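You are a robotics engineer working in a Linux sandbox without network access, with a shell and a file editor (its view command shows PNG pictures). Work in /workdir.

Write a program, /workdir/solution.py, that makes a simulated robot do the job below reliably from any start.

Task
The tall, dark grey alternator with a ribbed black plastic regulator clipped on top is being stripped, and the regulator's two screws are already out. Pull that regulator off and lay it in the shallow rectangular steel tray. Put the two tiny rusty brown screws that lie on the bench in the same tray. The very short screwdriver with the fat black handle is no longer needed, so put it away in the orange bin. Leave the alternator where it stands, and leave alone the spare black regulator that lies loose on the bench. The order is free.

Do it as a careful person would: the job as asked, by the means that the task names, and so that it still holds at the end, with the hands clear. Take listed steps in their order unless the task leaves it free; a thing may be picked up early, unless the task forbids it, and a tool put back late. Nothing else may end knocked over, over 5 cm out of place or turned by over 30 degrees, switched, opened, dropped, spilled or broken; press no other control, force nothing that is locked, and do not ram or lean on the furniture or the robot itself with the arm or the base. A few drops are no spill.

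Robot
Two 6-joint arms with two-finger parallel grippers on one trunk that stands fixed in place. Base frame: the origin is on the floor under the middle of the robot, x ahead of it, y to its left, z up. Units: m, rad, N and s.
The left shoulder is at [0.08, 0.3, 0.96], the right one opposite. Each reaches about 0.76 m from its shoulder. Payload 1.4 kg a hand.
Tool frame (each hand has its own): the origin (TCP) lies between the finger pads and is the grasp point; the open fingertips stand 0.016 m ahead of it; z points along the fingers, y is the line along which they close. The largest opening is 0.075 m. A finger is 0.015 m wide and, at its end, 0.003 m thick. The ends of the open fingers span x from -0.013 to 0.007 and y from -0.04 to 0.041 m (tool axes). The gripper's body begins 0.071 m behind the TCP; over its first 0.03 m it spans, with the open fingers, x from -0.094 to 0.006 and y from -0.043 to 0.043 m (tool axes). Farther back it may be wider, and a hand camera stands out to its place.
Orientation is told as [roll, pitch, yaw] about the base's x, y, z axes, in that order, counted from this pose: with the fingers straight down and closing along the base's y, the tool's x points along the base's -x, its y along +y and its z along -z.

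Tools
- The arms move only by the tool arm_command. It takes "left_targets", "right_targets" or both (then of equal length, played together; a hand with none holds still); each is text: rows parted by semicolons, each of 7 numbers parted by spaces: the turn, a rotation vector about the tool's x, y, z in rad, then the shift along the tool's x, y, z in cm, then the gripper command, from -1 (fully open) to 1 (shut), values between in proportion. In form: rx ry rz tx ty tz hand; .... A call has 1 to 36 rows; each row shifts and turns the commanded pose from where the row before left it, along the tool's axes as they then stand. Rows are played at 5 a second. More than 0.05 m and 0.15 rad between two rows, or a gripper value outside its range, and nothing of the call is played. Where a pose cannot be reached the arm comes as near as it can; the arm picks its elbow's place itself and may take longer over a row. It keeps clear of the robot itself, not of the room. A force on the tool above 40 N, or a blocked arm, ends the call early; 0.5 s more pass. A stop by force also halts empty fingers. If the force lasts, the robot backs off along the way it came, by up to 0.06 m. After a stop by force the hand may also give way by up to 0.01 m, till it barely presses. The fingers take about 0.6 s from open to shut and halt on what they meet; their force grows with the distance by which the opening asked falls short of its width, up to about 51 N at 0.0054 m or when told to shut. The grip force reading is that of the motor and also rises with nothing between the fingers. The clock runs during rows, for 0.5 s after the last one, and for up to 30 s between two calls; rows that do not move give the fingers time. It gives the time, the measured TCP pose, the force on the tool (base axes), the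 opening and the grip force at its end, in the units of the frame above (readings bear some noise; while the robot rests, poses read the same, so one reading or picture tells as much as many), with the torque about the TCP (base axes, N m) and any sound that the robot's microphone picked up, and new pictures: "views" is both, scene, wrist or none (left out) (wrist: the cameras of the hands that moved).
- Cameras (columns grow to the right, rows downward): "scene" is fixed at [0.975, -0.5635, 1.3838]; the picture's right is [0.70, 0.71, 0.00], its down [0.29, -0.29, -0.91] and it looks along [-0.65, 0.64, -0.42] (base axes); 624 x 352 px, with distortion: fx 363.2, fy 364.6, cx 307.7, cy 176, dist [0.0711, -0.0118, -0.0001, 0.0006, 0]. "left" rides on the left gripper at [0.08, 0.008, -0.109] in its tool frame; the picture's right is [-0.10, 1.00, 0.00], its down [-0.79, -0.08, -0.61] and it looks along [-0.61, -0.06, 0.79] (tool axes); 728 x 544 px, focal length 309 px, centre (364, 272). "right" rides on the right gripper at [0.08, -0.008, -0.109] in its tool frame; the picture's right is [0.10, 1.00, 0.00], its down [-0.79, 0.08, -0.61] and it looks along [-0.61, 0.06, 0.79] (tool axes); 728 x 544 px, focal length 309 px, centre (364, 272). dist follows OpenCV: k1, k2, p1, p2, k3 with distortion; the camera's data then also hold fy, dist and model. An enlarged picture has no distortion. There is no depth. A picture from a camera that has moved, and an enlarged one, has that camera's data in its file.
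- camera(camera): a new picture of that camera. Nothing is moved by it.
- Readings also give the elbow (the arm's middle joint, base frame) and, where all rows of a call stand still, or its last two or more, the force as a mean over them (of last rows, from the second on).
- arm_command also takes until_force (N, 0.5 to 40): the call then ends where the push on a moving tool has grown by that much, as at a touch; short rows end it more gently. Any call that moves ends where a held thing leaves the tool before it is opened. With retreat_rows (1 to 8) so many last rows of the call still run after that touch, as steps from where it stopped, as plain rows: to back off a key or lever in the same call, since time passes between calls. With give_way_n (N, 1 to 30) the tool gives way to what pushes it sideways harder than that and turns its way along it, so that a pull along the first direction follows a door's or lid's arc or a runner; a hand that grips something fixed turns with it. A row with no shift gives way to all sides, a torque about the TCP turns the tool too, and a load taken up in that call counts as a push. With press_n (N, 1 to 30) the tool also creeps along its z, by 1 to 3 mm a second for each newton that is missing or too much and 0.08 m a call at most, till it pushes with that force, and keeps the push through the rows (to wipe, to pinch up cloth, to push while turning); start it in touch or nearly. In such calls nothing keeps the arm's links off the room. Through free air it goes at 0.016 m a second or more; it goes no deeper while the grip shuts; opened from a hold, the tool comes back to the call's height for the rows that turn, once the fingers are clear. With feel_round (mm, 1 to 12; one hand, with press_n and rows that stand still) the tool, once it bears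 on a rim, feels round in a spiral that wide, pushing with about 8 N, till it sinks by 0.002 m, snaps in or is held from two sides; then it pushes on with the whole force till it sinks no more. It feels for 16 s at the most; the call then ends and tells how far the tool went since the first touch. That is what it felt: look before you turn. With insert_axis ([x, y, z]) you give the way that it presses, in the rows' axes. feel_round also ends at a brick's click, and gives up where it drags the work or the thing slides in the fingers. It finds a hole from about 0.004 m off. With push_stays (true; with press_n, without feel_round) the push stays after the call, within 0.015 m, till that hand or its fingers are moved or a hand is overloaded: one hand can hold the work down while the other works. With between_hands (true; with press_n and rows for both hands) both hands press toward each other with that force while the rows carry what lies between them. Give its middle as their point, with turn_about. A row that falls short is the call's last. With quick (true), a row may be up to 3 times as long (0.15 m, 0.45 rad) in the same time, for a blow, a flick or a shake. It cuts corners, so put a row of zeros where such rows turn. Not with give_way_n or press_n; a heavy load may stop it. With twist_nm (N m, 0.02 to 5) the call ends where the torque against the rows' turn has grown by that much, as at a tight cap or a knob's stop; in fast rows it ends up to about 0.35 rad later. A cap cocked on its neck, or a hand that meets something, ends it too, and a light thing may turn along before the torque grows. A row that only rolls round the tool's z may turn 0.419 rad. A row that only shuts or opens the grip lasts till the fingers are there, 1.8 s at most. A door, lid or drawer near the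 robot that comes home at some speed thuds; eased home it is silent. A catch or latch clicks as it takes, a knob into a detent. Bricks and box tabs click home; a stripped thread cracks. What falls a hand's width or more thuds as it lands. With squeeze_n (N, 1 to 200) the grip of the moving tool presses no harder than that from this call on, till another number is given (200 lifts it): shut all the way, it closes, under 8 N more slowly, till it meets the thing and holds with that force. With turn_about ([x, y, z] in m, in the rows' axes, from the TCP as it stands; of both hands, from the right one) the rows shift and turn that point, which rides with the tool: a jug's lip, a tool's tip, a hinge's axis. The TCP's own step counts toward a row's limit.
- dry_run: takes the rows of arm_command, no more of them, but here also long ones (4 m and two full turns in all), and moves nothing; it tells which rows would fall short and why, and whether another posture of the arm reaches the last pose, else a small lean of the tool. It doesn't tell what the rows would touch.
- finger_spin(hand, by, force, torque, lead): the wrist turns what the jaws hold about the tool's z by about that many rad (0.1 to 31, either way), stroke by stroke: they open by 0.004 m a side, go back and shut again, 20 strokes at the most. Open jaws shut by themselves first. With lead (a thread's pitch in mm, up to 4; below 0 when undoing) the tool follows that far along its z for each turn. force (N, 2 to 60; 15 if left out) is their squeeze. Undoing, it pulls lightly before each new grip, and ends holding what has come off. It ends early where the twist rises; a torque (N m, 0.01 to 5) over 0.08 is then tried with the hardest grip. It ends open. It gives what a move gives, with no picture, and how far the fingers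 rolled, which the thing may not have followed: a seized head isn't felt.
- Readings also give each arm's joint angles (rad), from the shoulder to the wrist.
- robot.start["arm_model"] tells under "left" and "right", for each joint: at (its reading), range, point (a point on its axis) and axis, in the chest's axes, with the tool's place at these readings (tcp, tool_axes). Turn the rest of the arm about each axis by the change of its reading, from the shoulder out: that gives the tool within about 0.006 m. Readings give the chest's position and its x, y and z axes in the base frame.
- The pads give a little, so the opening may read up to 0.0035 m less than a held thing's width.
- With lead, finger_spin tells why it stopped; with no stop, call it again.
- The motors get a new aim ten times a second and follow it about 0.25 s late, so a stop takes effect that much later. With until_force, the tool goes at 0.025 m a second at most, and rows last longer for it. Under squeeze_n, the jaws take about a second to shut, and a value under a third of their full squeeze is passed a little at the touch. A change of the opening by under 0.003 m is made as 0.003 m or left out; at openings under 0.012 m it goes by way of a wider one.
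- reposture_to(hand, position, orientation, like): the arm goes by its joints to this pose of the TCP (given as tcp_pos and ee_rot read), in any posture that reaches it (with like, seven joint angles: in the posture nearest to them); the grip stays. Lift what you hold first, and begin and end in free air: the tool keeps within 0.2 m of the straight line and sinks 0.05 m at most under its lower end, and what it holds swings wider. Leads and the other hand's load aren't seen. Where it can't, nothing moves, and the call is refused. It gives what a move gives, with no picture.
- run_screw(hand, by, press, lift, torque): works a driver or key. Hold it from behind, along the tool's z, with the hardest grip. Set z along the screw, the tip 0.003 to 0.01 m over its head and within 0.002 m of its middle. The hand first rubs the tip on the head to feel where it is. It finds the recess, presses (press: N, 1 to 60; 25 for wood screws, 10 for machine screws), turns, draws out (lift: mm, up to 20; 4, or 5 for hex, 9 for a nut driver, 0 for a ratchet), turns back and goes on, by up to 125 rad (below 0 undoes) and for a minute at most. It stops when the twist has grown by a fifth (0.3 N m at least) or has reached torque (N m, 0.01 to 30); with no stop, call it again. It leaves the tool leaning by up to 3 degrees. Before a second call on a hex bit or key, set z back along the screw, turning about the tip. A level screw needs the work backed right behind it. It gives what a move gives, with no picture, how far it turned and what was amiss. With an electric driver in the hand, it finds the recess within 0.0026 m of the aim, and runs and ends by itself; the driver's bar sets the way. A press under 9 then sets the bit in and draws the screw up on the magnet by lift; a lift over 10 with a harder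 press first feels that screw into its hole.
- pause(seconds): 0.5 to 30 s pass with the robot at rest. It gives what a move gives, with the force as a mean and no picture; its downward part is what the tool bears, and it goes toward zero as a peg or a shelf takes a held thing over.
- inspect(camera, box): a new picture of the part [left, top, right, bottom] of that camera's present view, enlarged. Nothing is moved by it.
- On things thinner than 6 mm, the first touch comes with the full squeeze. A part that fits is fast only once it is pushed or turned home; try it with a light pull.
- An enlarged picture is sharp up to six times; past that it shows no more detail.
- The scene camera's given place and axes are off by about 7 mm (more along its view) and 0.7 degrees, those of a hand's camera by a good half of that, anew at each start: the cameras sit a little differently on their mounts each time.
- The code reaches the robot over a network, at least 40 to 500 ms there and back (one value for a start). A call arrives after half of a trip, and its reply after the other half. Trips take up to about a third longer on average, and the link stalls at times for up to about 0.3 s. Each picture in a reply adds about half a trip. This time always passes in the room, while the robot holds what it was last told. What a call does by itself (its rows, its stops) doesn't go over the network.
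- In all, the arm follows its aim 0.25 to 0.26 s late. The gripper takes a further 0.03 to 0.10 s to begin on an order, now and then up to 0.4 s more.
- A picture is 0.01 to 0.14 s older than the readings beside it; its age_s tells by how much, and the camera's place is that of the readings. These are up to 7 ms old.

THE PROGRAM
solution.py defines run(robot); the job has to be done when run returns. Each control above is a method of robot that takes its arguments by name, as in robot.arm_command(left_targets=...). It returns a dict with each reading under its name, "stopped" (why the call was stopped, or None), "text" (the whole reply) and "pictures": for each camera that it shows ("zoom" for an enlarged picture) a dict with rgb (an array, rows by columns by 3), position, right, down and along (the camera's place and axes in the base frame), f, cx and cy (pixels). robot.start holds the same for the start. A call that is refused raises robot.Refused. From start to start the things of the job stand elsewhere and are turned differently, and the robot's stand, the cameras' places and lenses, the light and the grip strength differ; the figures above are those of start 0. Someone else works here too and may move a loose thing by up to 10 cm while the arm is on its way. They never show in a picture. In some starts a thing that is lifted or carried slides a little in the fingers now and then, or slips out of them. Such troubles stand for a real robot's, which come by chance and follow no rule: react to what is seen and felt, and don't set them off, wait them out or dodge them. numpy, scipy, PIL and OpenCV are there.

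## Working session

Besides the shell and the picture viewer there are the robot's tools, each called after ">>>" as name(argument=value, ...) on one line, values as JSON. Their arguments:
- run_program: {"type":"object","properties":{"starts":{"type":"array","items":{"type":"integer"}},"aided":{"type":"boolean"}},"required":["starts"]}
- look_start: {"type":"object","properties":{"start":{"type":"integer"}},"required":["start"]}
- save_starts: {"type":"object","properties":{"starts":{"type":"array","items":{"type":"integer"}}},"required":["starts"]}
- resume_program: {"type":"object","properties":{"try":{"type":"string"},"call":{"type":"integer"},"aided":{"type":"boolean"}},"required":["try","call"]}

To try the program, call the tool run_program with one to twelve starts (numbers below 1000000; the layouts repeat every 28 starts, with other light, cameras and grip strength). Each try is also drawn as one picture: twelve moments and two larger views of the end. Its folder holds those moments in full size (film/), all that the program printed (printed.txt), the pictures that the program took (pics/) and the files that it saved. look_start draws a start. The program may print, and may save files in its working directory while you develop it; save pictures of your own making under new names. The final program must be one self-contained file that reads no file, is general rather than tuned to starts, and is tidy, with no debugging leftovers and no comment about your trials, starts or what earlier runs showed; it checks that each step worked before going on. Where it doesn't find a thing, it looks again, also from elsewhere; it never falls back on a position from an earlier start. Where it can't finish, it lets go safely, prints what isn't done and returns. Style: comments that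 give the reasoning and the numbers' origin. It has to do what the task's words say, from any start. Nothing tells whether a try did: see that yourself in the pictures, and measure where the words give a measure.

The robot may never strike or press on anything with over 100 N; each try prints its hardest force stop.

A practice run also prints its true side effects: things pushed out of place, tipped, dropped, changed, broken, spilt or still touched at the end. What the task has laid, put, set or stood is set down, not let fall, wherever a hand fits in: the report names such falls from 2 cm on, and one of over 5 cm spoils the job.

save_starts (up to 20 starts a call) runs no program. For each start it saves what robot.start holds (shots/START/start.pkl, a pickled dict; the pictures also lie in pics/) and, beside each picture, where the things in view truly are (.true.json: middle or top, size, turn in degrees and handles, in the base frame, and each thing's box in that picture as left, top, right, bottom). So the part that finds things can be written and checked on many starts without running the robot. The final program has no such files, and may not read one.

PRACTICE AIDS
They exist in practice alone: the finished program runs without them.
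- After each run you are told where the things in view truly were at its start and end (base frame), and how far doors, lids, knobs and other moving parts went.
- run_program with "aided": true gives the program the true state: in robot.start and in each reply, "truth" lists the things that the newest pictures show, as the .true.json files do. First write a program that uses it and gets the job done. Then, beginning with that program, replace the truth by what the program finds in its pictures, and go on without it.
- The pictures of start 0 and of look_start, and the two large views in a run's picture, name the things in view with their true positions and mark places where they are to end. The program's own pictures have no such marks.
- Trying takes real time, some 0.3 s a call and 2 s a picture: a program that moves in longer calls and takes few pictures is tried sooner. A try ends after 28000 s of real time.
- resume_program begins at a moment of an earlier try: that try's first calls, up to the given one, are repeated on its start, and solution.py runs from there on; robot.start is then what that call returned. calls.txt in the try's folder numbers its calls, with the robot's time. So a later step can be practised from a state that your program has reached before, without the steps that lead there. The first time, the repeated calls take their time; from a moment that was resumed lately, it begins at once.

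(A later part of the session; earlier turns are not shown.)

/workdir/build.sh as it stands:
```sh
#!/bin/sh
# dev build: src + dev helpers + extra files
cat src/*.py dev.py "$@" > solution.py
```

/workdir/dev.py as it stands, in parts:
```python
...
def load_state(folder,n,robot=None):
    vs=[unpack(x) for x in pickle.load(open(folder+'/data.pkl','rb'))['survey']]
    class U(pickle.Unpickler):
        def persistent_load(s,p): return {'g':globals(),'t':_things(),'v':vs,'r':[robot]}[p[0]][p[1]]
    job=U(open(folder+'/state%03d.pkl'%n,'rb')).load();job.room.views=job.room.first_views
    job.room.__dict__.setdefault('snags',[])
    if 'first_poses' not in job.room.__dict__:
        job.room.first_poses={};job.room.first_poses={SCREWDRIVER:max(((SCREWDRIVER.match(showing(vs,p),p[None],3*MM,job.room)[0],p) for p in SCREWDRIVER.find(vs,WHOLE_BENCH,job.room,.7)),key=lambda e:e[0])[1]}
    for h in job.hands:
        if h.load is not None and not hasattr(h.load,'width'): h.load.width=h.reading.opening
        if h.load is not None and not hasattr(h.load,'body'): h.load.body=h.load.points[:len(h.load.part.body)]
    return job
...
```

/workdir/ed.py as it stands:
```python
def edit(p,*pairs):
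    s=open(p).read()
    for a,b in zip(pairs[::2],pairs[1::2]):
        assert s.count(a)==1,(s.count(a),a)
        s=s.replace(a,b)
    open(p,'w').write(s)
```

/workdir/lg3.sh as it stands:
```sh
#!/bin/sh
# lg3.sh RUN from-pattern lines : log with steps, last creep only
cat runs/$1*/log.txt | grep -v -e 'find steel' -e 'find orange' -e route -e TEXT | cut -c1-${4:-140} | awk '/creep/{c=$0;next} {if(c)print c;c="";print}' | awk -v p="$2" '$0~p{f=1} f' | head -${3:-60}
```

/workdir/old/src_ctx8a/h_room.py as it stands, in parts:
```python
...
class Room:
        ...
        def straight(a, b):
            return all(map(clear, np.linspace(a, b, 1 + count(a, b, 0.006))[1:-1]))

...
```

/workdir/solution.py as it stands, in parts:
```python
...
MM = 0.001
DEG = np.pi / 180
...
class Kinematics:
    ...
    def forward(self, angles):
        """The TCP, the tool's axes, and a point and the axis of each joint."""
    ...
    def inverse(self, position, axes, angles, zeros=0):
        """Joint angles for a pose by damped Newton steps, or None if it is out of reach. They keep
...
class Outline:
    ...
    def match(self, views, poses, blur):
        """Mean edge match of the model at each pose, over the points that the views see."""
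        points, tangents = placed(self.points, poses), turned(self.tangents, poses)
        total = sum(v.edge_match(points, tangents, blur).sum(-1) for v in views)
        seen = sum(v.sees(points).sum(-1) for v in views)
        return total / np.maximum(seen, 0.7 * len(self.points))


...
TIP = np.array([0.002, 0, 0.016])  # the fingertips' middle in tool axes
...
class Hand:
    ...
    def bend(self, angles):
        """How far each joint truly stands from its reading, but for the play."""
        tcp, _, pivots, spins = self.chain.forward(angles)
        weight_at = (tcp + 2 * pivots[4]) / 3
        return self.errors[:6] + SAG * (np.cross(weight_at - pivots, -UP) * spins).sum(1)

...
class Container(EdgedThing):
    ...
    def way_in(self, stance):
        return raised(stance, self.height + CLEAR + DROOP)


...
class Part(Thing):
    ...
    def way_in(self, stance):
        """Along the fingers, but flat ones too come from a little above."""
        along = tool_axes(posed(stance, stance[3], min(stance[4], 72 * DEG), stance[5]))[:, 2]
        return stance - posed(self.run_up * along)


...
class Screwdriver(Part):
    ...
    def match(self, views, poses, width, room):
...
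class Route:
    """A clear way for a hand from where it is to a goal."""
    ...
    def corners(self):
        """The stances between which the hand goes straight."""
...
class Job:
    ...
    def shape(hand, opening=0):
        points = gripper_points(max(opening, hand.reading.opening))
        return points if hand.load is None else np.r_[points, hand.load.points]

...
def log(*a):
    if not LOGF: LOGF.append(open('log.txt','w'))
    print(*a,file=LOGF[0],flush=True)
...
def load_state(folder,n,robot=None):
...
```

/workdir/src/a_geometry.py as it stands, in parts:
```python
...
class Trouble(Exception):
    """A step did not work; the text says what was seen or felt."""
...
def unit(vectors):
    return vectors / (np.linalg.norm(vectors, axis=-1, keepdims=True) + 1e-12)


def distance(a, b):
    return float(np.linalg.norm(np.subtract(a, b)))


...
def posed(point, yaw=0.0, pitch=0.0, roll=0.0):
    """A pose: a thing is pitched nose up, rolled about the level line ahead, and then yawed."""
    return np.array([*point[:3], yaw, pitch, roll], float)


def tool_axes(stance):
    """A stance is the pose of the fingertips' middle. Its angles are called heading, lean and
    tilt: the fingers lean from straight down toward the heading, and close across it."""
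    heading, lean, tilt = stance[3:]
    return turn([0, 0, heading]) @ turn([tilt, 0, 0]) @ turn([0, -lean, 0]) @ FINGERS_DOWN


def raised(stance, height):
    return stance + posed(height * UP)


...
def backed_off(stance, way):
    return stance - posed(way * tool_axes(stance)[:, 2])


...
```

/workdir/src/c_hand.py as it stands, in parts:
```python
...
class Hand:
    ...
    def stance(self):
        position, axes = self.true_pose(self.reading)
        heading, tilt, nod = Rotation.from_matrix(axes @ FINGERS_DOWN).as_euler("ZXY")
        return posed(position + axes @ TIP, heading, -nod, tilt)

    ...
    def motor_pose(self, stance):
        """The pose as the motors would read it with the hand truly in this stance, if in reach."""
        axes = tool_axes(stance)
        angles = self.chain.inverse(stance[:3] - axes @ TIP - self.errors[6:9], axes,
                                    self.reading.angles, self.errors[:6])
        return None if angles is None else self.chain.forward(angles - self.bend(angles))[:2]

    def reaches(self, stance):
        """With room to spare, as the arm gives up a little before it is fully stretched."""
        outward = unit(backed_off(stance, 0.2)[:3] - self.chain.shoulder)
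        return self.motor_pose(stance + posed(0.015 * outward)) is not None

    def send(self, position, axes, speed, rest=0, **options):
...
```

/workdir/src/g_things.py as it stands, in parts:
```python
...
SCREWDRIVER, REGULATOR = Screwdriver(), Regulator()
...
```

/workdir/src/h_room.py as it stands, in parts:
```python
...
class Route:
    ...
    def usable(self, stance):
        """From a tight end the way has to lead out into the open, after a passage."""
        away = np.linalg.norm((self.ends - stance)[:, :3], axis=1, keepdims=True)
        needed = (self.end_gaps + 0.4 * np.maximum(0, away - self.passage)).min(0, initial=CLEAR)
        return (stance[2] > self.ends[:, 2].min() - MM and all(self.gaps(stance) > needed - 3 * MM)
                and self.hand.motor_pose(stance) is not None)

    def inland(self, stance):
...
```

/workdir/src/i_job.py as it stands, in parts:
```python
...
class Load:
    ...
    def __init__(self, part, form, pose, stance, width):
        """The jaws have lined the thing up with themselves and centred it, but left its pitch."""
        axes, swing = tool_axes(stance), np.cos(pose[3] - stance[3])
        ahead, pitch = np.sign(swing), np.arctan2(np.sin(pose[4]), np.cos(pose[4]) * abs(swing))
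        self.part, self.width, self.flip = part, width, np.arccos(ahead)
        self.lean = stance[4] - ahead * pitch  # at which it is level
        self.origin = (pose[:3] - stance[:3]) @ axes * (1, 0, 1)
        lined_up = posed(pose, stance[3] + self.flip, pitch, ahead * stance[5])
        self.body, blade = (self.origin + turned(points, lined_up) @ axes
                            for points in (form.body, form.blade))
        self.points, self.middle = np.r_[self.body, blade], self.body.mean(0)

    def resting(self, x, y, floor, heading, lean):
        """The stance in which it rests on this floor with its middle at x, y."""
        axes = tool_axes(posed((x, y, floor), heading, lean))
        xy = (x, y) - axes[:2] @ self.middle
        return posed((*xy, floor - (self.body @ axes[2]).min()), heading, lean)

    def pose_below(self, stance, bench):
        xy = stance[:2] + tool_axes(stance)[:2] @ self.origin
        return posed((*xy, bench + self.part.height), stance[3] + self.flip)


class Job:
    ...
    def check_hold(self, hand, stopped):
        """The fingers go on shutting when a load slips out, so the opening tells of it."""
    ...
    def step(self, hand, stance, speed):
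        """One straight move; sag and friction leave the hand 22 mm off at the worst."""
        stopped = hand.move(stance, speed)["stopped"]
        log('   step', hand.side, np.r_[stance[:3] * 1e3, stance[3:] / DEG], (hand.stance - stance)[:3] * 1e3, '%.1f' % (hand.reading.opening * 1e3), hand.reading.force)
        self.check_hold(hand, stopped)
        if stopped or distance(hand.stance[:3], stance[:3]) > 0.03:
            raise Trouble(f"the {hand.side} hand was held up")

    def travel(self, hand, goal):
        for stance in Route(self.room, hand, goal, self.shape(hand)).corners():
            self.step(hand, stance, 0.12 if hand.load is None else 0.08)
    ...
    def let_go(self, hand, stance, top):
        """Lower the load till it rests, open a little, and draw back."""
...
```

View /workdir/v/a.png

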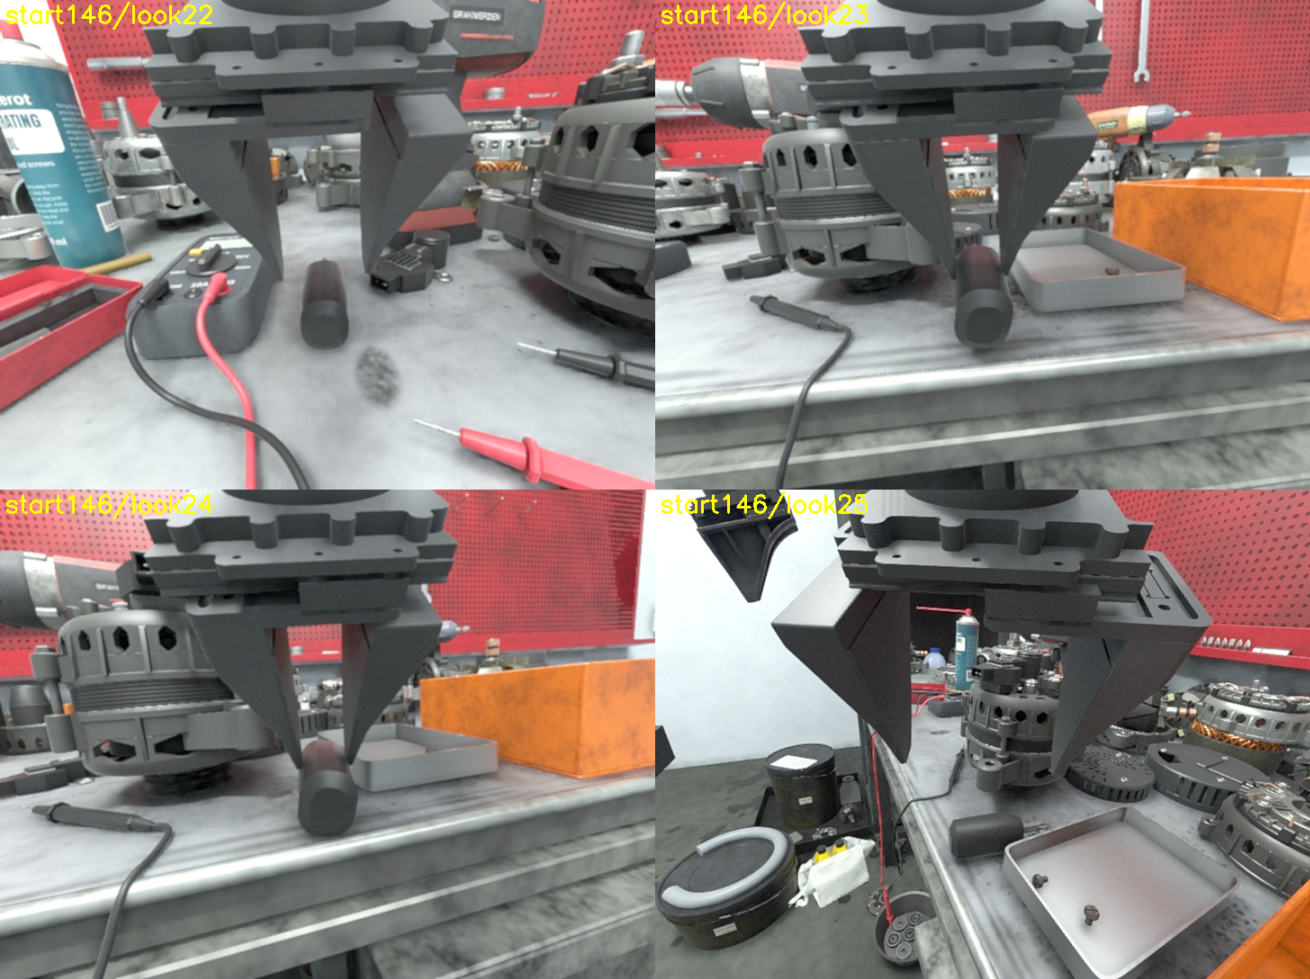

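```bash
cd /workdir && cat > e_.py <<'E'
from ed import edit
edit('src/c_hand.py','''    def reaches(self, stance):
        """With room to spare, as the arm gives up a little before it is fully stretched."""
        outward = unit(backed_off(stance, 0.2)[:3] - self.chain.shoulder)
        return self.motor_pose(stance + posed(0.015 * outward)) is not None
''','''    def reaches(self, stance, spare=0.015):
        """With length to spare, as the arm swings and misreads forces when nearly straight."""
        outward = unit(backed_off(stance, 0.2)[:3] - self.chain.shoulder)
        return all(self.motor_pose(stance + posed(way * outward)) is not None for way in (spare, 0))
''')
edit('src/h_room.py','''                and self.hand.motor_pose(stance) is not None)
''','''                and self.hand.reaches(stance, min(0.013, away.min() / 3)))
''')
edit('src/i_job.py','''        self.points, self.middle = np.r_[self.body, blade], self.body.mean(0)
''','''        self.points, self.middle = np.r_[self.body, blade], self.body.mean(0)
        self.hangs = False

    def has_slid(self, hand):
        """True once, when the round handle has slid so far that the fingertips close above its
        thickest part. From then on it is given room to hang 20 mm lower."""
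        if self.part is not SCREWDRIVER or self.hangs or hand.reading.opening > self.width - 0.0012:
            return False
        self.points = np.r_[self.points, self.points - 0.02 * tool_axes(hand.stance)[2]]
        self.hangs = True
        return True
''','''        if stopped or distance(hand.stance[:3], stance[:3]) > 0.03:
            raise Trouble(f"the {hand.side} hand was held up")
''','''        if stopped or distance(hand.stance[:3], stance[:3]) > 0.03:
            raise Trouble(f"the {hand.side} hand was held up")
        if hand.load is not None and hand.load.has_slid(hand):  # the way is then planned anew
            raise Trouble(f"the {hand.load.part.name} slid in the fingers")
''','''        self.check_hold(hand, stopped)
        return distance(hand.stance[:3], top[:3]) < 0.022
''','''        self.check_hold(hand, stopped)
        if hand.load.has_slid(hand):  # here it can be put back and gripped better
            self.let_go(hand, raised(stance, 0.01), top)
            raise Trouble("the screwdriver slid in the fingers")
        return distance(hand.stance[:3], top[:3]) < 0.022
''')
E
python e_.py; sed -i "s/        if h.load is not None and not hasattr(h.load,'width')/        if h.load is not None and not hasattr(h.load,'hangs'): h.load.hangs=False\n&/" dev.py; ./build.sh; cat t67.py | head -30; grep -B14 STOPPED runs/072_start149/log.txt | grep -e stance -e 'find screw' | cut -c1-130;  grep -B16 STOPPED runs/069_start141/log.txt | grep -e stance -e 'find screw' | cut -c1-130 | head -3; grep STATE runs/072_start146/log.txt | tr '\n' ';'
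```

```text
import sys,re,time
src=open('solution.py').read()
V={'base':[], 
 'noclutter':[('self.bench - 0.017).min()','self.bench + 0.1).min()')],
 'rise2':[('cost += max(0, rise, 0.03 - 3 * self.inland(stance)) / 0.01','cost += max(0, 2.5 * (rise - 0.01), 0.03 - 3 * self.inland(stance)) / 0.01')],
 'rise3':[('cost += max(0, rise, 0.03 - 3 * self.inland(stance)) / 0.01','cost += (max(0, 2 * (rise - 0.012)) + max(0, 0.03 - 3 * self.inland(stance))) / 0.01')],
 }
exec(open('t67v.py').read())
for a,b in V[sys.argv[1]]:
    assert a in src,a
    src=src.replace(a,b)
import types
M=types.ModuleType('solution');sys.modules['solution']=M;exec(src,M.__dict__);M.log=lambda *a:None
globals().update({k:v for k,v in M.__dict__.items() if not k.startswith('__')})
tot=[]
for run in '065_start139 065_start127 065_start129 065_start130 065_start134 065_start135 065_start136 065_start131'.split():
  for line in open(f'runs/{run}/log.txt'):
    m=re.match(r'STATE (\d+) picked screwdriver left',line)
    if not m: continue
    job=load_state('runs/'+run,int(m[1]));room=job.room;hand=job.hands[0]
    above=functools.partial(raised,height=.03)
    st,_=room.choose(job.hands,job.free_places(hand.load,room.poses[BIN]),job.shape(hand,.042),above)
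    room.clutter
    t=time.time();R=Route(room,hand,above(st),job.shape(hand));cs=[hand.stance]+R.corners();t=time.time()-t
    H=lambda c:c[2]+(hand.load.body@tool_axes(c)[2]).min()-room.bench
    risk=0;T=0
    for a,b in zip(cs,cs[1:]):
        dt=max(distance(a[:3],b[:3])/.08,abs(a[3]-b[3])/.5)+.7;T+=dt
        risk+=dt*np.mean([1/(1+np.exp((R.inland(c)-.6*H(c))/.01)) for c in np.linspace(a,b,7)])
    tot.append((t,risk,T,len(cs),max(map(H,cs))*1e3))
  stance right (array([ 402.9, -162.4,  884. ,   11.9,   51. ,    0. ]), 'room 12.4')
  find screw 1 0.81 [ 402 -161  888] [0 0 0] | 0.77 [ 390 -166  884] [0 0 0] | 0.55 [ 419 -158  884] [0 0 0]
  find screw 3 1.35 [ 458 -166  882] [0 0 0] | 1.32 [ 460 -165  878] [0 0 0] | 0.45 [618 -73 878] [0 0 0]
  stance right (array([ 462.4, -165.3,  878.3,    8.6,   63. ,    0. ]), 'room 12.9')
  stance right (array([ 462.4, -165.3,  878.3,    8.6,   63. ,    0. ]), 'room 12.9')
STATE 18 advance screw;STATE 39 picked screw right;STATE 52 advance screw;STATE 59 advance screw;STATE 80 picked screw right;STATE 90 advance screw;STATE 97 advance screwdriver;STATE 119 picked screwdriver left;STATE 145 advance screwdriver;STATE 151 advance screwdriver;STATE 170 picked screwdriver right;STATE 189 advance screwdriver;STATE 196 advance screw;STATE 202 advance screw;STATE 208 advance regulator;STATE 223 picked regulator right;STATE 234 advance regulator;STATE 240 advance screw;STATE 246 advance screw;STATE 252 advance screwdriver;STATE 258 advance regulator;
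```

```bash
cd /workdir && cat > t78.py <<'E'
from solution import *
import solution,time
solution.log=lambda *a:None
np.set_printoptions(precision=3)
for run,n,s in (('072_start149',18,[402.9,-162.4,884,11.9,51,0]),('069_start141',18,[462.4,-165.3,878.3,8.6,63,0]),('069_start142',18,[444.9,-18.7,888.3,26.4,81,0]),('069_start142',18,[399.6,-168.3,887.5,11.3,57,0]),('069_start142',18,[414,-54.7,885,34.7,21,0])):
    j=load_state('runs/'+run,n);h=j.hands[1]
    s=posed(np.array(s[:3])*MM,*np.array(s[3:])*DEG);axes=tool_axes(s)
    a=h.chain.inverse(s[:3]-axes@TIP-h.errors[6:9],axes,h.reading.angles,h.errors[:6])
    m=a-h.bend(a);tcp,_,piv,sp=h.chain.forward(m)
    J=np.c_[np.cross(sp,tcp-piv),.2*sp].T
    print(run,m,'sv %.4f'%np.linalg.svd(J)[1][-1],'elbow',piv[2],'wrist',piv[3])
# routes with the reach margin
import re
for run in '072_start147 069_start143 072_start146 065_start127 065_start135 057_start119'.split():
  for line in open(f'runs/{run}/log.txt'):
    m=re.match(r'STATE (\d+) picked (screwdriver|regulator) (\w+)',line)
    if not m: continue
    job=load_state('runs/'+run,int(m[1]));room=job.room;hand=job.hands[m[3]=='right']
    nxt=False
    for l in open(f'runs/{run}/log.txt'):
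        if l==line: nxt=True
        k=re.match(r'\s+stance \w+ \(array\(\[(.*?)\]',l)
        if nxt and k: v=np.array(k[1].split(','),float);break
    st=posed(v[:3]*MM,*v[3:]*DEG);goal=raised(st,.03) if m[3]=='left' else hand.load.part.box.way_in(st)
    t=time.time()
    try: cs=Route(room,hand,goal,job.shape(hand)).corners()
    except Trouble as e: print(run,m[2],e);continue
    sv=[]
    for s in cs:
        axes=tool_axes(s);a=hand.chain.inverse(s[:3]-axes@TIP-hand.errors[6:9],axes,hand.reading.angles,hand.errors[:6]);tcp,_,piv,sp=hand.chain.forward(a-hand.bend(a))
        sv.append(np.linalg.svd(np.c_[np.cross(sp,tcp-piv),.2*sp].T)[1][-1])
    print(run,m[2],m[3],'%.1fs'%(time.time()-t),len(cs),'min sv %.3f'%min(sv),'maxz %.0f'%(max(c[2] for c in cs)*1e3-room.bench*1e3),flush=True)
E
python t78.py
```

```text
072_start149 [ 0.456 -0.072  2.492 -0.148  1.766  0.203] sv 0.0848 elbow [ 0.061 -0.299  1.223] wrist [ 0.247 -0.208  1.079]
069_start141 [ 0.393  0.119  2.513 -0.568  1.767  0.144] sv 0.0770 elbow [ 0.107 -0.28   1.222] wrist [ 0.266 -0.215  1.037]
069_start142 [ 0.72   0.449  2.494 -1.212  1.836  0.089] sv 0.0719 elbow [ 0.161 -0.211  1.198] wrist [ 0.242 -0.141  0.969]
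069_start142 [ 0.463 -0.113  2.617 -0.34   1.802  0.197] sv 0.0796 elbow [ 0.051 -0.304  1.222] wrist [ 0.225 -0.218  1.061]
069_start142 [0.602 0.476 1.561 0.737 1.575 0.049] sv 0.0714 elbow [ 0.176 -0.22   1.195] wrist [ 0.379 -0.081  1.138]
072_start147 screwdriver left 10.5s 12 min sv 0.051 maxz 48
072_start147 screwdriver right 4.0s 6 min sv 0.026 maxz 102
069_start143 screwdriver left 10.8s 10 min sv 0.038 maxz 43
069_start143 screwdriver right 3.6s 7 min sv 0.028 maxz 101
069_start143 regulator right 7.2s 5 min sv 0.033 maxz 188
072_start146 screwdriver left 8.9s 12 min sv 0.036 maxz 57
072_start146 screwdriver right 4.2s 10 min sv 0.028 maxz 111
072_start146 regulator right 7.8s 8 min sv 0.028 maxz 186
065_start127 screwdriver left 6.4s 14 min sv 0.042 maxz 65
065_start127 screwdriver right 4.1s 9 min sv 0.028 maxz 100
065_start127 regulator right 7.6s 9 min sv 0.041 maxz 187
065_start135 screwdriver left 10.8s 8 min sv 0.038 maxz 47
065_start135 screwdriver right 3.7s 9 min sv 0.029 maxz 102
065_start135 regulator right 6.6s 6 min sv 0.028 maxz 189
057_start119 screwdriver left 13.5s 6 min sv 0.047 maxz 43
057_start119 screwdriver right 4.5s 10 min sv 0.027 maxz 104
057_start119 regulator right 2.9s 5 min sv 0.032 maxz 180
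```

```bash
cd /workdir && printf '072_start146 97 SCREWDRIVER\n' > res.txt && ./build.sh exp_state.py
```

```text
(no output)
```

>>> resume_program(try="072_start146", call=97)

```text
start 146: the program ran to its end; ended at 366 s after 124 calls; force stops 0; side effects: none; picture: runs/073_start146/film.png
truly, at the start (base frame, m): worn regulator middle [0.598, 0.036, 1.022], turned -78.0 degrees; regulator screw middle [0.506, -0.082, 0.886], turned -106.0 degrees; steel parts tray middle [0.61, -0.125, 0.891], turned 0.0 degrees; regulator screw middle [0.513, -0.113, 0.886], turned -113.0 degrees; stubby screwdriver middle [0.645, 0.237, 0.896], turned -90.0 degrees; orange parts bin middle [0.59, -0.25, 0.915], turned 0.0 degrees; red test lead middle [0.501, 0.185, 0.831]; black test lead middle [0.501, 0.154, 0.806]; red test probe middle [0.534, 0.151, 0.885], turned -22.0 degrees; red tool tin middle [0.571, 0.413, 0.892], turned -19.0 degrees; cross bit middle [0.563, 0.424, 0.89], turned -105.0 degrees; cross-peen hammer middle [0.56, -0.535, 0.894], turned -102.0 degrees; red tin lid middle [0.591, 0.469, 0.892], turned to 180.0 degrees (shut 0.0, open 180.0); multimeter dial middle [0.653, 0.312, 0.915], turned to 0.0 degrees (shut -100.0, open 100.0); digital multimeter middle [0.662, 0.313, 0.901], turned -86.0 degrees; black test probe middle [0.569, 0.089, 0.885], turned -26.0 degrees
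truly, at the end (base frame, m): worn regulator middle [0.598, 0.036, 1.022], turned -78.0 degrees; steel parts tray top [0.61, -0.125, 0.883], turned 0.0 degrees; regulator screw middle [0.566, -0.14, 0.89], turned -121.0 degrees; steel parts tray middle [0.61, -0.125, 0.891], turned 0.0 degrees; regulator screw middle [0.554, -0.103, 0.888], turned -78.0 degrees; stubby screwdriver middle [0.586, -0.257, 0.899], turned -88.0 degrees; orange parts bin middle [0.59, -0.257, 0.915], turned 3.0 degrees; red test probe middle [0.534, 0.151, 0.885], turned -22.0 degrees; red test lead middle [0.501, 0.185, 0.831]; cross bit middle [0.563, 0.424, 0.89], turned -105.0 degrees; red tool tin middle [0.571, 0.413, 0.892], turned -19.0 degrees; cross-peen hammer middle [0.56, -0.535, 0.894], turned -102.0 degrees; black test lead middle [0.501, 0.154, 0.806]; multimeter dial middle [0.653, 0.312, 0.915], turned to 0.0 degrees (shut -100.0, open 100.0); red tin lid middle [0.591, 0.469, 0.892], turned to 180.0 degrees (shut 0.0, open 180.0); black test probe middle [0.569, 0.089, 0.885], turned -26.0 degrees
truly, parts that move: red tin lid turns from 0 (shut) to 180 (open) degrees: 180 at the start, 180 to 180 on the way, 180 at the end; multimeter dial turns from -100 (shut) to 100 (open) degrees: 0 at the start, 0 to 0 on the way, 0 at the end; small bench drawer slides from 0 (shut) to 320 (open) mm: 0 at the start, 0 to 0 on the way, 0 at the end; yellow hold button slides from 0 (shut) to 2 (open) mm: -0 at the start, -0 to -0 on the way, -0 at the end; wrench socket turns from 0 (shut) to 360 (open) degrees: 0 at the start, 0 to 0 on the way, 0 at the end; battery release button slides from 0 (shut) to 2 (open) mm: -0 at the start, -0 to -0 on the way, -0 at the end; wrench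 trigger slides from 0 (shut) to 7 (open) mm: -0 at the start, -0 to -0 on the way, -0 at the end
['072_start146', '97', 'SCREWDRIVER']
None
```

```bash
cd /workdir; ./lg3.sh 073_start146 'grip' 70 | grep -v -e "stance.*9[89][0-9]\.[0-9]*,.*room" -e look -e '74\.9' -e 'find fallen'
```

```text
  grip 26.2 [-2.7  0.2 -0.9]
STOPPED stopped in row 4 (left hand): the held thing left the tool; the commanded pose is now the measured one 198.3
   lift [4.1 2.9 5.2] 0.0 [-2.2  0.7 -0.5]
TROUBLE the screwdriver slipped out of the fingers
== screwdriver
STATE 121 advance screwdriver
   step left [568.7 273.5 987.4 -36.1  30.    0. ] [-0.3 -2.3 -3.3] 20.1 [-10.8  -1.6  -5.6]
  find screwdriver 3 0.69 [620 242 892] [4 0 0] | 0.68 [619 242 892] [4 0 0] | 0.06 [603 330 892] [29  0  0]
  stance left (array([625.1, 242.2, 882.6,   3.8,  30. ,   0. ]), 'room 60.2')
  stance left (array([625.1, 242.2, 882.6,   3.8,  30. ,   0. ]), 'room 60.2')
   step left [605.2 240.9 917.2   3.8  30.    0. ] [-0.2 -2.8  6.8] 42.2 [ 5.4 -1.2  2.4]
  find screwdriver 1 0.92 [617 241 892] [5 0 0] | 0.92 [617 241 892] [5 0 0] | 0.37 [628 290 892] [4 0 0]
   sideways 0.6
   creep [-0.6 -0.1  2.7] [-2.2  2.   2.1] [ 3.9 -1.4  0.1]
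  grip 25.8 [ 0.9 -1.   0.3]
   lift [ 1.1  2.8 -8.7] 25.8 [ 7.3 -1.3  1.9]
STATE 141 picked screwdriver left
  stance left (array([522.5, -44. , 884.4,   0. ,  38. ,   0. ]), 'room 10.8')
   step left [571.2 161.  920.4   2.7  32.1   0.1] [ -2.8   2.6 -11.8] 25.8 [ 8.1 -1.6  0.5]
   step left [539.6 129.9 917.    2.3  33.    0.1] [ -2.8   3.9 -10.3] 25.8 [ 8.7 -3.4 -0.8]
   step left [521.7 104.  917.6   1.9  33.9   0.1] [-2.   2.5 -9.9] 25.8 [ 8.9 -3.8  0.2]
   step left [505.3  75.3 918.2 -17.3  34.7   0.1] [-0.1  4.7 -8.3] 25.8 [ 6.2 -2.  -1.6]
   step left [506.5  43.8 920.8 -55.1  35.6   0. ] [-3.7  0.1  0.3] 25.8 [ 0.3  0.6 -1.5]
   step left [503.7  34.2 933.  -59.   35.9   0. ] [-0.5  5.4 -2.2] 25.8 [-8.5  2.7 -2.7]
   step left [500.9  24.6 933.2 -59.2  36.2   0. ] [-1.8  4.6 -1.4] 25.8 [-9.2  4.5 -3.1]
   step left [499.3   5.5 915.6 -59.5  36.8   0. ] [0.4 2.7 4.6] 25.8 [ 2.9 -1.6  2.5]
   step left [512.9 -15.3 920.  -40.9  37.4   0. ] [-1.9  4.  -0.2] 25.8 [-0.7  2.4 -0.9]
   step left [516.9 -37.2 910.4 -11.2  38.    0. ] [-1.3  3.6 -0.5] 25.8 [-6.4  6.  -2.5]
   step left [522.5 -44.  914.4   0.   38.    0. ] [-2.   2.8  0.3] 25.8 [-9.5  9.9 -3.3]
   creep [-0.9  0.5 -0.7] [-2.9  1.8 -8.1] [ 4.1 -3.5  4.4]
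   step left [522.5 -44.  914.4   0.   38.    0. ] [-1.2  1.8  2.9] 35.7 [-9.   8.8 -3. ]
== screwdriver
STATE 162 advance screwdriver
   step left [504.6  -9.6 942.    0.2  36.5  -0.1] [-3.1 -1.  -4.3] 35.7 [ 7.9 -7.5  3.3]
   step left [ 346.   300.7 1072.1    1.2   20.9    1.3] [ 0.9 -0.2 -4.4] 35.7 [ 1.1 -1.8  1. ]
  find screwdriver 3 0.99 [517 -47 892] [3 0 0] | 0.91 [516 -48 892] [-2  0  0] | 0.12 [ 520 -160  892] [96  0  0]
  stance right (array([512.1, -47.1, 882.6,   3.1,  30. ,   0. ]), 'room 13.0')
  stance right (array([512.1, -47.1, 882.6,   3.1,  30. ,   0. ]), 'room 13.0')
   step right [492.1 -48.2 917.2   3.1  30.    0. ] [ 2.   0.5 -4.8] 42.2 [2.2 2.2 1.2]
  find screwdriver 1 0.85 [514 -49 892] [-4  0  0] | 0.84 [512 -48 892] [-5  0  0] | 0.34 [530 -39 892] [-158    0    0]
   sideways 1.9
   creep [0.5 0.7 2.3] [-4.2  0.8  1.2] [-1.7 -0.9 -1. ]
  grip 25.5 [-3.4 -1.9  0.7]
   lift [2.8 0.4 1.3] 26.6 [-9.7 -4.3 -3. ]
STATE 185 picked screwdriver right
  stance right (array([ 566.1, -250.5,  886.8,    0. ,   25.5,    0. ]), 'room 3.5')
   step right [562.1 -76.1 922.5   2.6  29.8  -0.3] [ 2.1 -1.1  1.6] 25.5 [-8.5 -4.6 -3.5]
   step right [ 573.2 -167.9  935.     1.2   27.5   -0.1] [  3.7   0.1 -10.2] 25.5 [13.5  4.3  2. ]
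```

```bash
cd /workdir && ./build.sh && wc -l solution.py && cat build.sh final.sh && ./lg3.sh 073_start146 'picked screwdriver right' 50 200
```

```text
2059 solution.py
#!/bin/sh
# dev build: src + dev helpers + extra files
cat src/*.py dev.py "$@" > solution.py
#!/bin/sh
# final build: src without its log lines
cat src/*.py | grep -v -e '^ *log(' -e '# log($' > solution.py
STATE 185 picked screwdriver right
  stance right (array([ 566.1, -250.5,  886.8,    0. ,   25.5,    0. ]), 'room 3.5')
   step right [562.1 -76.1 922.5   2.6  29.8  -0.3] [ 2.1 -1.1  1.6] 25.5 [-8.5 -4.6 -3.5]
   step right [ 573.2 -167.9  935.     1.2   27.5   -0.1] [  3.7   0.1 -10.2] 25.5 [13.5  4.3  2. ]
   step right [ 571.5 -177.1  961.6    1.1   27.3   -0.1] [ 1.7 -0.6 -8. ] 25.5 [-10.3  -2.3  -4.7]
   step right [ 569.9 -186.3  968.3    1.    27.1   -0.1] [ 2.9 -0.3 -2.8] 25.5 [-3.3 -0.4 -2.6]
   step right [ 566.5 -204.6  973.5    0.7   26.6   -0.1] [ 2.9  1.9 -8.5] 25.5 [9.7 2.3 2.9]
   step right [ 579.8 -241.3  962.1    0.1   25.7   -0. ] [2.5 0.  4.1] 25.5 [-1.9  0.1 -0.6]
   step right [ 566.1 -250.5  976.8    0.    25.5    0. ] [ 4.6 -0.3 -9.6] 25.5 [8.1 0.7 1.5]
   look14 right
  stance right (array([ 536.8, -287. , 1034.2,   35.3,   35. ,    0. ]), 'room 82.5')
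   step right [ 598.9 -276.1  970.1   24.7   32.    -0.1] [1.3 0.1 3.1] 25.5 [-13.6  -0.2  -5.2]
   step right [ 572.2 -283.4 1003.5   31.8   34.    -0. ] [ 5.  -0.2 -6.4] 25.5 [-2.2  1.  -2.9]
   step right [ 536.8 -287.  1034.2   35.3   35.     0. ] [ 4.6  0.4 -5.7] 25.5 [ 8.9 -0.6  5. ]
   look15 right
  stance right (array([ 533.5, -255.6, 1039.4,    5.3,   30. ,    0. ]), 'room 89.9')
   step right [ 564.6 -268.  1031.    17.2   31.8   -0.1] [ 1.8 -3.1  2.8] 25.5 [-9.7 -1.2 -7.1]
   step right [ 533.5 -255.6 1039.4    5.3   30.     0. ] [ 5.3 -3.9 -5.5] 25.5 [ 1.5 -0.9  0.6]
   look16 right
  stance right (array([ 530.9, -224.1, 1034.2,  -24.7,   35. ,    0. ]), 'room 82.5')
   step right [ 558.1 -238.3 1034.1  -12.7   32.8    0.1] [ 2.2 -3.2  0.3] 25.5 [-7.8 -1.2 -6.6]
   step right [ 530.9 -224.1 1034.2  -24.7   35.     0. ] [ 3.4 -2.6 -5.9] 25.5 [6.1 1.7 3.4]
   look17 right
  stance right (array([ 567.1, -258.8,  886.8,    2.7,   25.5,    0. ]), 'room 4.0')
   step right [ 586.5 -234.8  983.4  -17.7   32.1   -0.1] [1.7 1.3 0.9] 25.5 [-12.8  -2.1  -6.2]
   step right [ 567.1 -258.8  976.8    2.7   25.5    0. ] [ 3.5  0.3 -7.2] 25.5 [-6.   0.3 -4.4]
   creep [ -3.7  -0.  -10.8] [-9.   0.5 -9. ] [4.5 1.  3.5]
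   step right [ 567.1 -258.8  976.8    2.7   25.5    0. ] [ 2.8 -0.1  4.9] 35.3 [-11.5  -0.3  -5.7]
== screwdriver
STATE 213 advance screwdriver
  stance right (array([ 537.5, -284.9,  991.8,   34.6,   25. ,    0. ]), 'room 45.6')
   step right [ 537.5 -284.9  991.8   34.6   25.     0. ] [ 2.9  1.9 -6.9] 35.3 [ 1.1  0.1 -2.2]
   look18 right
  stance right (array([ 529.4, -262.2,  991.8,    4.6,   25. ,    0. ]), 'room 45.8')
   step right [ 529.4 -262.2  991.8    4.6   25.     0. ] [ 3.8 -2.7 -5. ] 74.9 [ 6.5 -0.3  3.1]
   look19 right
  stance right (array([ 533.8, -238.6,  991.8,  -25.4,   25. ,    0. ]), 'room 45.6')
   step right [ 533.8 -238.6  991.8  -25.4   25.     0. ] [ 2.6 -3.1  4.1] 74.9 [-12.1  -2.8  -6.9]
   look20 right
  find screwdriver 3 0.84 [ 572 -259  892] [182   0   0] | 0.83 [ 572 -259  892] [181   0   0] | 0.83 [ 572 -259  892] [181   0   0]
  find fallen screwdriver 3 0.85 [ 570 -259  896] [-180    2    0] | 0.85 [ 571 -259  895] [-180    3    0] | 0.85 [ 571 -259  895] [178   5   0]
   step right [ 348.9 -303.  1068.9    2.3   22.5   -2.4] [ 7.3  0.9 -1.5] 74.9 [1.1 1.7 1.9]
```

```bash
cd /workdir && cat src/h_room.py
```

```text
# ---------------------------------------------------------------- keeping clear

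CLEAR = 0.012  # what the hand keeps from things: friction takes it up to 7 mm off its path
DROOP = 0.010  # and so much more than that below it
LEVERS = np.array([1, 1, 1, 0.06, 0.1, 0.1])  # a turn counts by how far it swings the hand's body


def gap_to(across, above):
    """Distance to an upright prism, from that to its footprint and the height over its top."""
    inside = np.minimum(np.maximum(across, above), 0)
    return np.hypot(np.maximum(across, 0), np.maximum(above, 0)) + inside


def worth(room):
    """The first 5 mm of room count threefold, as friction alone may use them up."""
    return room - 2 * max(0, 0.005 - room) if room > MM else -np.inf


def sweep_of(move):
    """The length of a move between two stances."""
    return np.linalg.norm(move * LEVERS, axis=-1)


def outside_box(points, pose, size):
    """How far points lie outside a rectangle on the bench; below 0 inside it."""
    return gap_to(*np.moveaxis(np.abs(in_frame(points, pose)[..., :2]) - np.divide(size, 2), -1, 0))


class Room:
    """The bench and the things on it that the hands have to keep clear of."""

    def __init__(self, bench_spots, views):
        self.bench = float(np.median(bench_spots[:, 2]))
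        self.front = float(np.percentile(bench_spots[:, 0], 2))  # its edge, but for stray spots
        self.first_views = self.views = views  # of the first and of the latest look round
        self.first_poses, self.poses = {}, {}  # where each thing was first and last seen
        self.snags = []  # the stances that did not work
        self.posts = {}  # the upright cylinders that each takes up: x, y, radius, bottom, top

    def boxes(self):
        return [box for box in (TRAY, BIN) if box in self.poses]

    def inland(self, point):
        """How far a point is from the bench's edge; below 0 beyond it."""
        return point[0] - self.front

    def beside_boxes(self, point):
        """How far a point is from the nearest container; below 0 inside one."""
        return min((outside_box(point[:3], self.poses[box], box.size) for box in self.boxes()),
                   default=1)

    def holds(self, box, part):
        """A thing that leans on the rim is not in; a tenth of its model may seem to, by error."""
        body = placed(part.body, self.poses[part])
        return np.percentile(outside_box(body, self.poses[box], box.size), 90) < 0

    def note(self, thing, pose):
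        """What lies in a container goes with it."""
        if isinstance(thing, Container) and thing in self.poses:
            for part in [p for p in self.posts if isinstance(p, Part) and self.holds(thing, p)]:
                self.note(part, moved_along(self.poses[part], self.poses[thing], pose))
        if thing is SEATED:
            self.note(ALTERNATOR, pose)
        self.clear_away(thing)
        for form in forms_of(thing):
            self.poses.pop(form, None)
        self.poses[thing], self.posts[thing] = pose, []
        for x, y, radius, bottom, top in thing.posts:
            x, y, z = placed([(x, y, 0)], pose)[0]
            rise = max(0, z - self.bench - thing.height)
            self.posts[thing].append((x, y, radius, bottom, top + rise))

    def clear_away(self, part):
        for form in forms_of(part):
            self.posts.pop(form, None)

    def other_posts(self, but):
        return [(thing, post) for thing, posts in self.posts.items() if thing not in but
                for post in posts]

    def taken(self, point, but):
        """Does another thing stand on the bench here? A wall is 2 mm thick."""
        return -5 * MM < self.beside_boxes(point) < 2 * MM or any(
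            distance(point[:2], (x, y)) < radius + 2 * MM and bottom == 0
            for _, (x, y, radius, bottom, _) in self.other_posts(but))

    def hidden(self, eye, point, depth):
        """Does the line of sight go so deep through the alternator, well below its top?"""
        x, y, z = (np.linspace(point[:3], eye, 50) - self.bench * UP).T
        return any((gap_to(np.hypot(x - px, y - py) - radius,
                           np.maximum(z - min(top, 0.11), bottom - z)) < -depth).any()
                   for px, py, radius, bottom, top in self.posts.get(ALTERNATOR, ()))

    def against_alternator(self, view, points):
        """Which of these points a view shows in line with the alternator."""
        if view.backdrop is None:
            view.backdrop = np.zeros_like(view.clear)
            for x, y, radius, *heights in self.posts.get(ALTERNATOR, ()):
                rings = [arc(x, y, self.bench + height, radius, 0, 360) for height in heights]
                view.backdrop += view.covered(np.concatenate(rings), 1)
        return sample(view.backdrop, view.pixels(points)) > 0.5

    def walled_off(self, eye, points):
        """Which of these points a container's wall hides from this eye."""
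        hidden = np.zeros(points.shape[:-1], bool)
        for box in self.boxes():
            ends = in_frame(points, self.poses[box])
            sight = in_frame(eye, self.poses[box]) - ends
            for i, side in itertools.product((0, 1), (-1, 1)):
                share = (side * box.size[i] / 2 - ends[..., i]) / (sight[..., i] + 1e-9)
                at = ends + share[..., None] * sight
                hidden |= (0 < share) & (share < 1) & (at[..., 2] < MM) & (
                    np.abs(at[..., 1 - i]) < box.size[1 - i] / 2 + MM)
        return hidden

    def obscured(self, eye, point):
        """0 if this eye has a free view of a point and what is round it; about 1 if it has none."""
        patch = point[:3] + grid((-0.012, 0.012), (-0.012, 0.012), (0,))
        return self.hidden(eye, point, -0.006) + 0.6 * self.walled_off(eye, patch).mean()

    def newly_black(self, views, chart):
        """Places that were empty in the first pictures and are black in these, plainest first."""
        heights = np.arange(0.014, 0.08, 0.012)
        change = np.array([cv2.GaussianBlur(
            chart.lightest(self.first_views, self, height) - chart.lightest(views, self, height),
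            (0, 0), 0.008 / chart.step) for height in heights])
        return [np.r_[chart.xy[i, j], self.bench + heights[change[:, i, j].argmax()]]
                for i, j in chart.peaks(change.max(0), 8, 0.02)]

    def gap(self, points, but=(), brush=0):
        """The least gap from the things to these points, which may brush the parts by so much."""
        height = points[:, 2] - self.bench
        gaps = [gap_to(np.hypot(points[:, 0] - x, points[:, 1] - y) - radius,
                       np.maximum(height - top, bottom - height)) + brush * isinstance(thing, Part)
                for thing, (x, y, radius, bottom, top) in self.other_posts(but)
                if np.hypot(points[0, 0] - x, points[0, 1] - y) < 0.22 + radius]
        wall = 1.5 * MM  # half its thickness
        gaps += [gap_to(np.abs(outside_box(points, self.poses[box], box.size) + wall) - wall,
                        height - box.height) for box in self.boxes()]
        return min((gap.min() for gap in gaps), default=1)

    def clearance(self, stance, shape, *leeway):
        """The least gap from the things to a hand in this stance; shape: points from its tips."""
        points = stance[:3] + shape @ tool_axes(stance).T
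        # Only the fingers go to the bench. The camera may dip below it, short of the drawer's pull.
        x, _, z = points[shape[:, 2] < -0.08].T
        return min(self.gap(points, *leeway), gap_to(self.front - 0.022 - x, z - self.bench).min())

    def choose(self, hands, options, shape, way_in, *leeway):
        """Of (cost, stance) options, one in the hands' reach with room all along the way in, or
        None, and its merit. A cost counts like so much less room."""
        best, top = None, -np.inf
        for snag in self.snags:  # what did not work is not tried the same way again
            options = [(cost + 0.008 * (sweep_of(stance - snag) < 0.015), stance)
                       for cost, stance in options]
        for cost, stance in sorted(options, key=lambda option: option[0]):
            if CLEAR - cost <= top:
                break
            merit, ends = CLEAR - cost, np.atleast_2d(way_in(stance))
            for point in (stance, *np.linspace(stance, ends, 5)[1:].reshape(-1, 6)):
                if merit > top:
                    merit = min(merit, worth(self.clearance(point, shape, *leeway)) - cost)
            if merit > top and all(hand.reaches(end) for hand in hands for end in (*ends, stance)):
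                best, top = stance, merit
        log('  stance', hands[0].side, None if best is None else (np.r_[best[:3] * 1e3, best[3:] / DEG], 'room %.1f' % (self.clearance(best, shape, *leeway) * 1e3)))
        return best, top

    def bare_bench(self, chart):
        """Where the chart shows bare bench: pale, grey and without lines, such as a lead's or the
        front edge's. Dirt has no direction and does not count."""
        lines = cv2.GaussianBlur(chart.edges(self.views, self.bench), (0, 0), 3 * MM / chart.step)
        pale = chart.paleness(self.views, self.bench) > 0.65
        return pale & (np.linalg.norm(lines, axis=2) < 0.27)

    def clutter(self):
        """A chart of the distance to whatever else lies about, if it is larger than a screw."""
        chart = Chart((self.front + 0.01, WHOLE_BENCH[0][1]), WHOLE_BENCH[1], 2 * MM)
        pale = (chart.paleness(self.first_views, self.bench + 0.005) > 0.85).astype(np.float32)
        free = cv2.GaussianBlur(pale, (0, 0), 0.006 / chart.step) > 0.62
        return chart, cv2.distanceTransform(free.astype(np.uint8), cv2.DIST_L2, 3) * chart.step

    def headroom(self, stance, shape):
        """The least gap to the clutter, which is taken to be as high as the meter's probes."""
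        points, (chart, across) = stance[:3] + shape @ tool_axes(stance).T, self.clutter
        across = np.maximum(chart.at(across, points), chart.xy[0, 0, 0] - points[:, 0])
        return gap_to(across, points[:, 2] - self.bench - 0.017).min()


class Route:
    """A clear way for a hand from where it is to a goal."""

    def __init__(self, room, hand, goal, shape):
        self.room, self.hand, self.shape = room, hand, shape
        self.ends, self.passage = np.array([hand.stance, goal]), 0.01
        self.end_gaps = np.array([self.gaps(end) for end in self.ends])

    def gaps(self, stance):
        """To the things that are known, and to the clutter."""
        return [gap(raised(stance, -DROOP), self.shape)
                for gap in (self.room.clearance, self.room.headroom)]

    def usable(self, stance):
        """From a tight end the way has to lead out into the open, after a passage."""
        away = np.linalg.norm((self.ends - stance)[:, :3], axis=1, keepdims=True)
        needed = (self.end_gaps + 0.4 * np.maximum(0, away - self.passage)).min(0, initial=CLEAR)
        return (stance[2] > self.ends[:, 2].min() - MM and all(self.gaps(stance) > needed - 3 * MM)
                and self.hand.reaches(stance, min(0.013, away.min() / 3)))

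    def inland(self, stance):
        return self.room.inland(stance[:3] + tool_axes(stance) @ self.hand.load.middle)

    def risk(self, stance):
        """A thing that slips bounces about as far as it falls. So a load is carried low, and that
        far from the bench's edge, up to the middle of the containers."""
        if self.hand.load is None:
            return 0
        height = stance[2] - self.room.bench
        return height + 2 * max(0, min(0.03 + height, 0.11) - self.inland(stance))

    def search(self):
        """A* on a lattice of 1 cm along the direct way; a load keeps over the bench if it can."""
        start, goal = self.ends
        origin, last = (0, 0, 0, 0), (1 + int(sweep_of(goal - start) / 0.01), 0, 0, 0)
        across = unit(np.cross(UP, goal[:3] - start[:3] + 1e-6))
        steps = np.array([(goal - start) / last[0], posed(0.01 * across), posed(0.01 * UP),
                          posed((0, 0, 0), 15 * DEG)])
        queue, parents = [(0, 0, origin, None)], {}
        while last not in parents:
            if not queue and self.passage < 0.08:
                self.passage *= 2
                return self.search()
            if not queue or len(parents) > 30000:
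                raise Trouble(f"the {self.hand.side} hand finds no clear way")
            _, cost, node, parent = heapq.heappop(queue)
            if node in parents:
                continue
            parents[node], stance = parent, start + node @ steps
            if node != origin and not self.usable(stance):
                continue
            cost += 1
            if self.hand.load is not None:
                rise = stance[2] - self.ends[:, 2].max()
                cost += max(0, 2.5 * (rise - 0.01), 0.03 - 3 * self.inland(stance)) / 0.01
            for new in node + np.r_[np.eye(4, dtype=int), -np.eye(4, dtype=int)]:
                if -3 <= new[0] <= last[0] + 3 and abs(new[3]) <= 4:
                    estimate = 3 * np.abs(new - last).sum()  # tripled, for speed
                    heapq.heappush(queue, (cost + estimate, cost, tuple(new), node))
        nodes = [last]
        while nodes[0] != origin:
            nodes.insert(0, parents[nodes[0]])
        log('  route', len(parents))
        return start + nodes @ steps

    def relax(self, way):
        """Lets the way give to the risk like a rubber band, bent no tighter than some 2 cm."""
        moves = np.r_[np.eye(6)[:4], -np.eye(6)[:4]] * 4 * MM / LEVERS
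        for _, i in itertools.product(range(25), range(1, len(way) - 1)):
            def strain(stance):
                return self.risk(stance) + 60 * (sweep_of(way[[i - 1, i + 1]] - stance) ** 2).sum()

            better = [stance for stance in way[i] + moves if strain(stance) < strain(way[i])]
            way[i] = next(filter(self.usable, sorted(better, key=strain)), way[i])

    def may_cut(self, way):
        line = np.linspace(way[0], way[-1], 2 + int(sweep_of(way[-1] - way[0]) / 0.006))
        more = np.mean(list(map(self.risk, line))) - np.mean(list(map(self.risk, way)))
        return len(way) == 2 or more < 0.015 and all(map(self.usable, line[1:-1]))

    def corners(self):
        """The stances between which the hand goes straight."""
        way, corners = self.search(), []
        if self.hand.load is not None:
            self.relax(way)
        while len(way) > 1:
            way = way[next(i for i in range(len(way) - 1, 0, -1) if self.may_cut(way[:i + 1])):]
            corners.append(way[0])
        return corners
```

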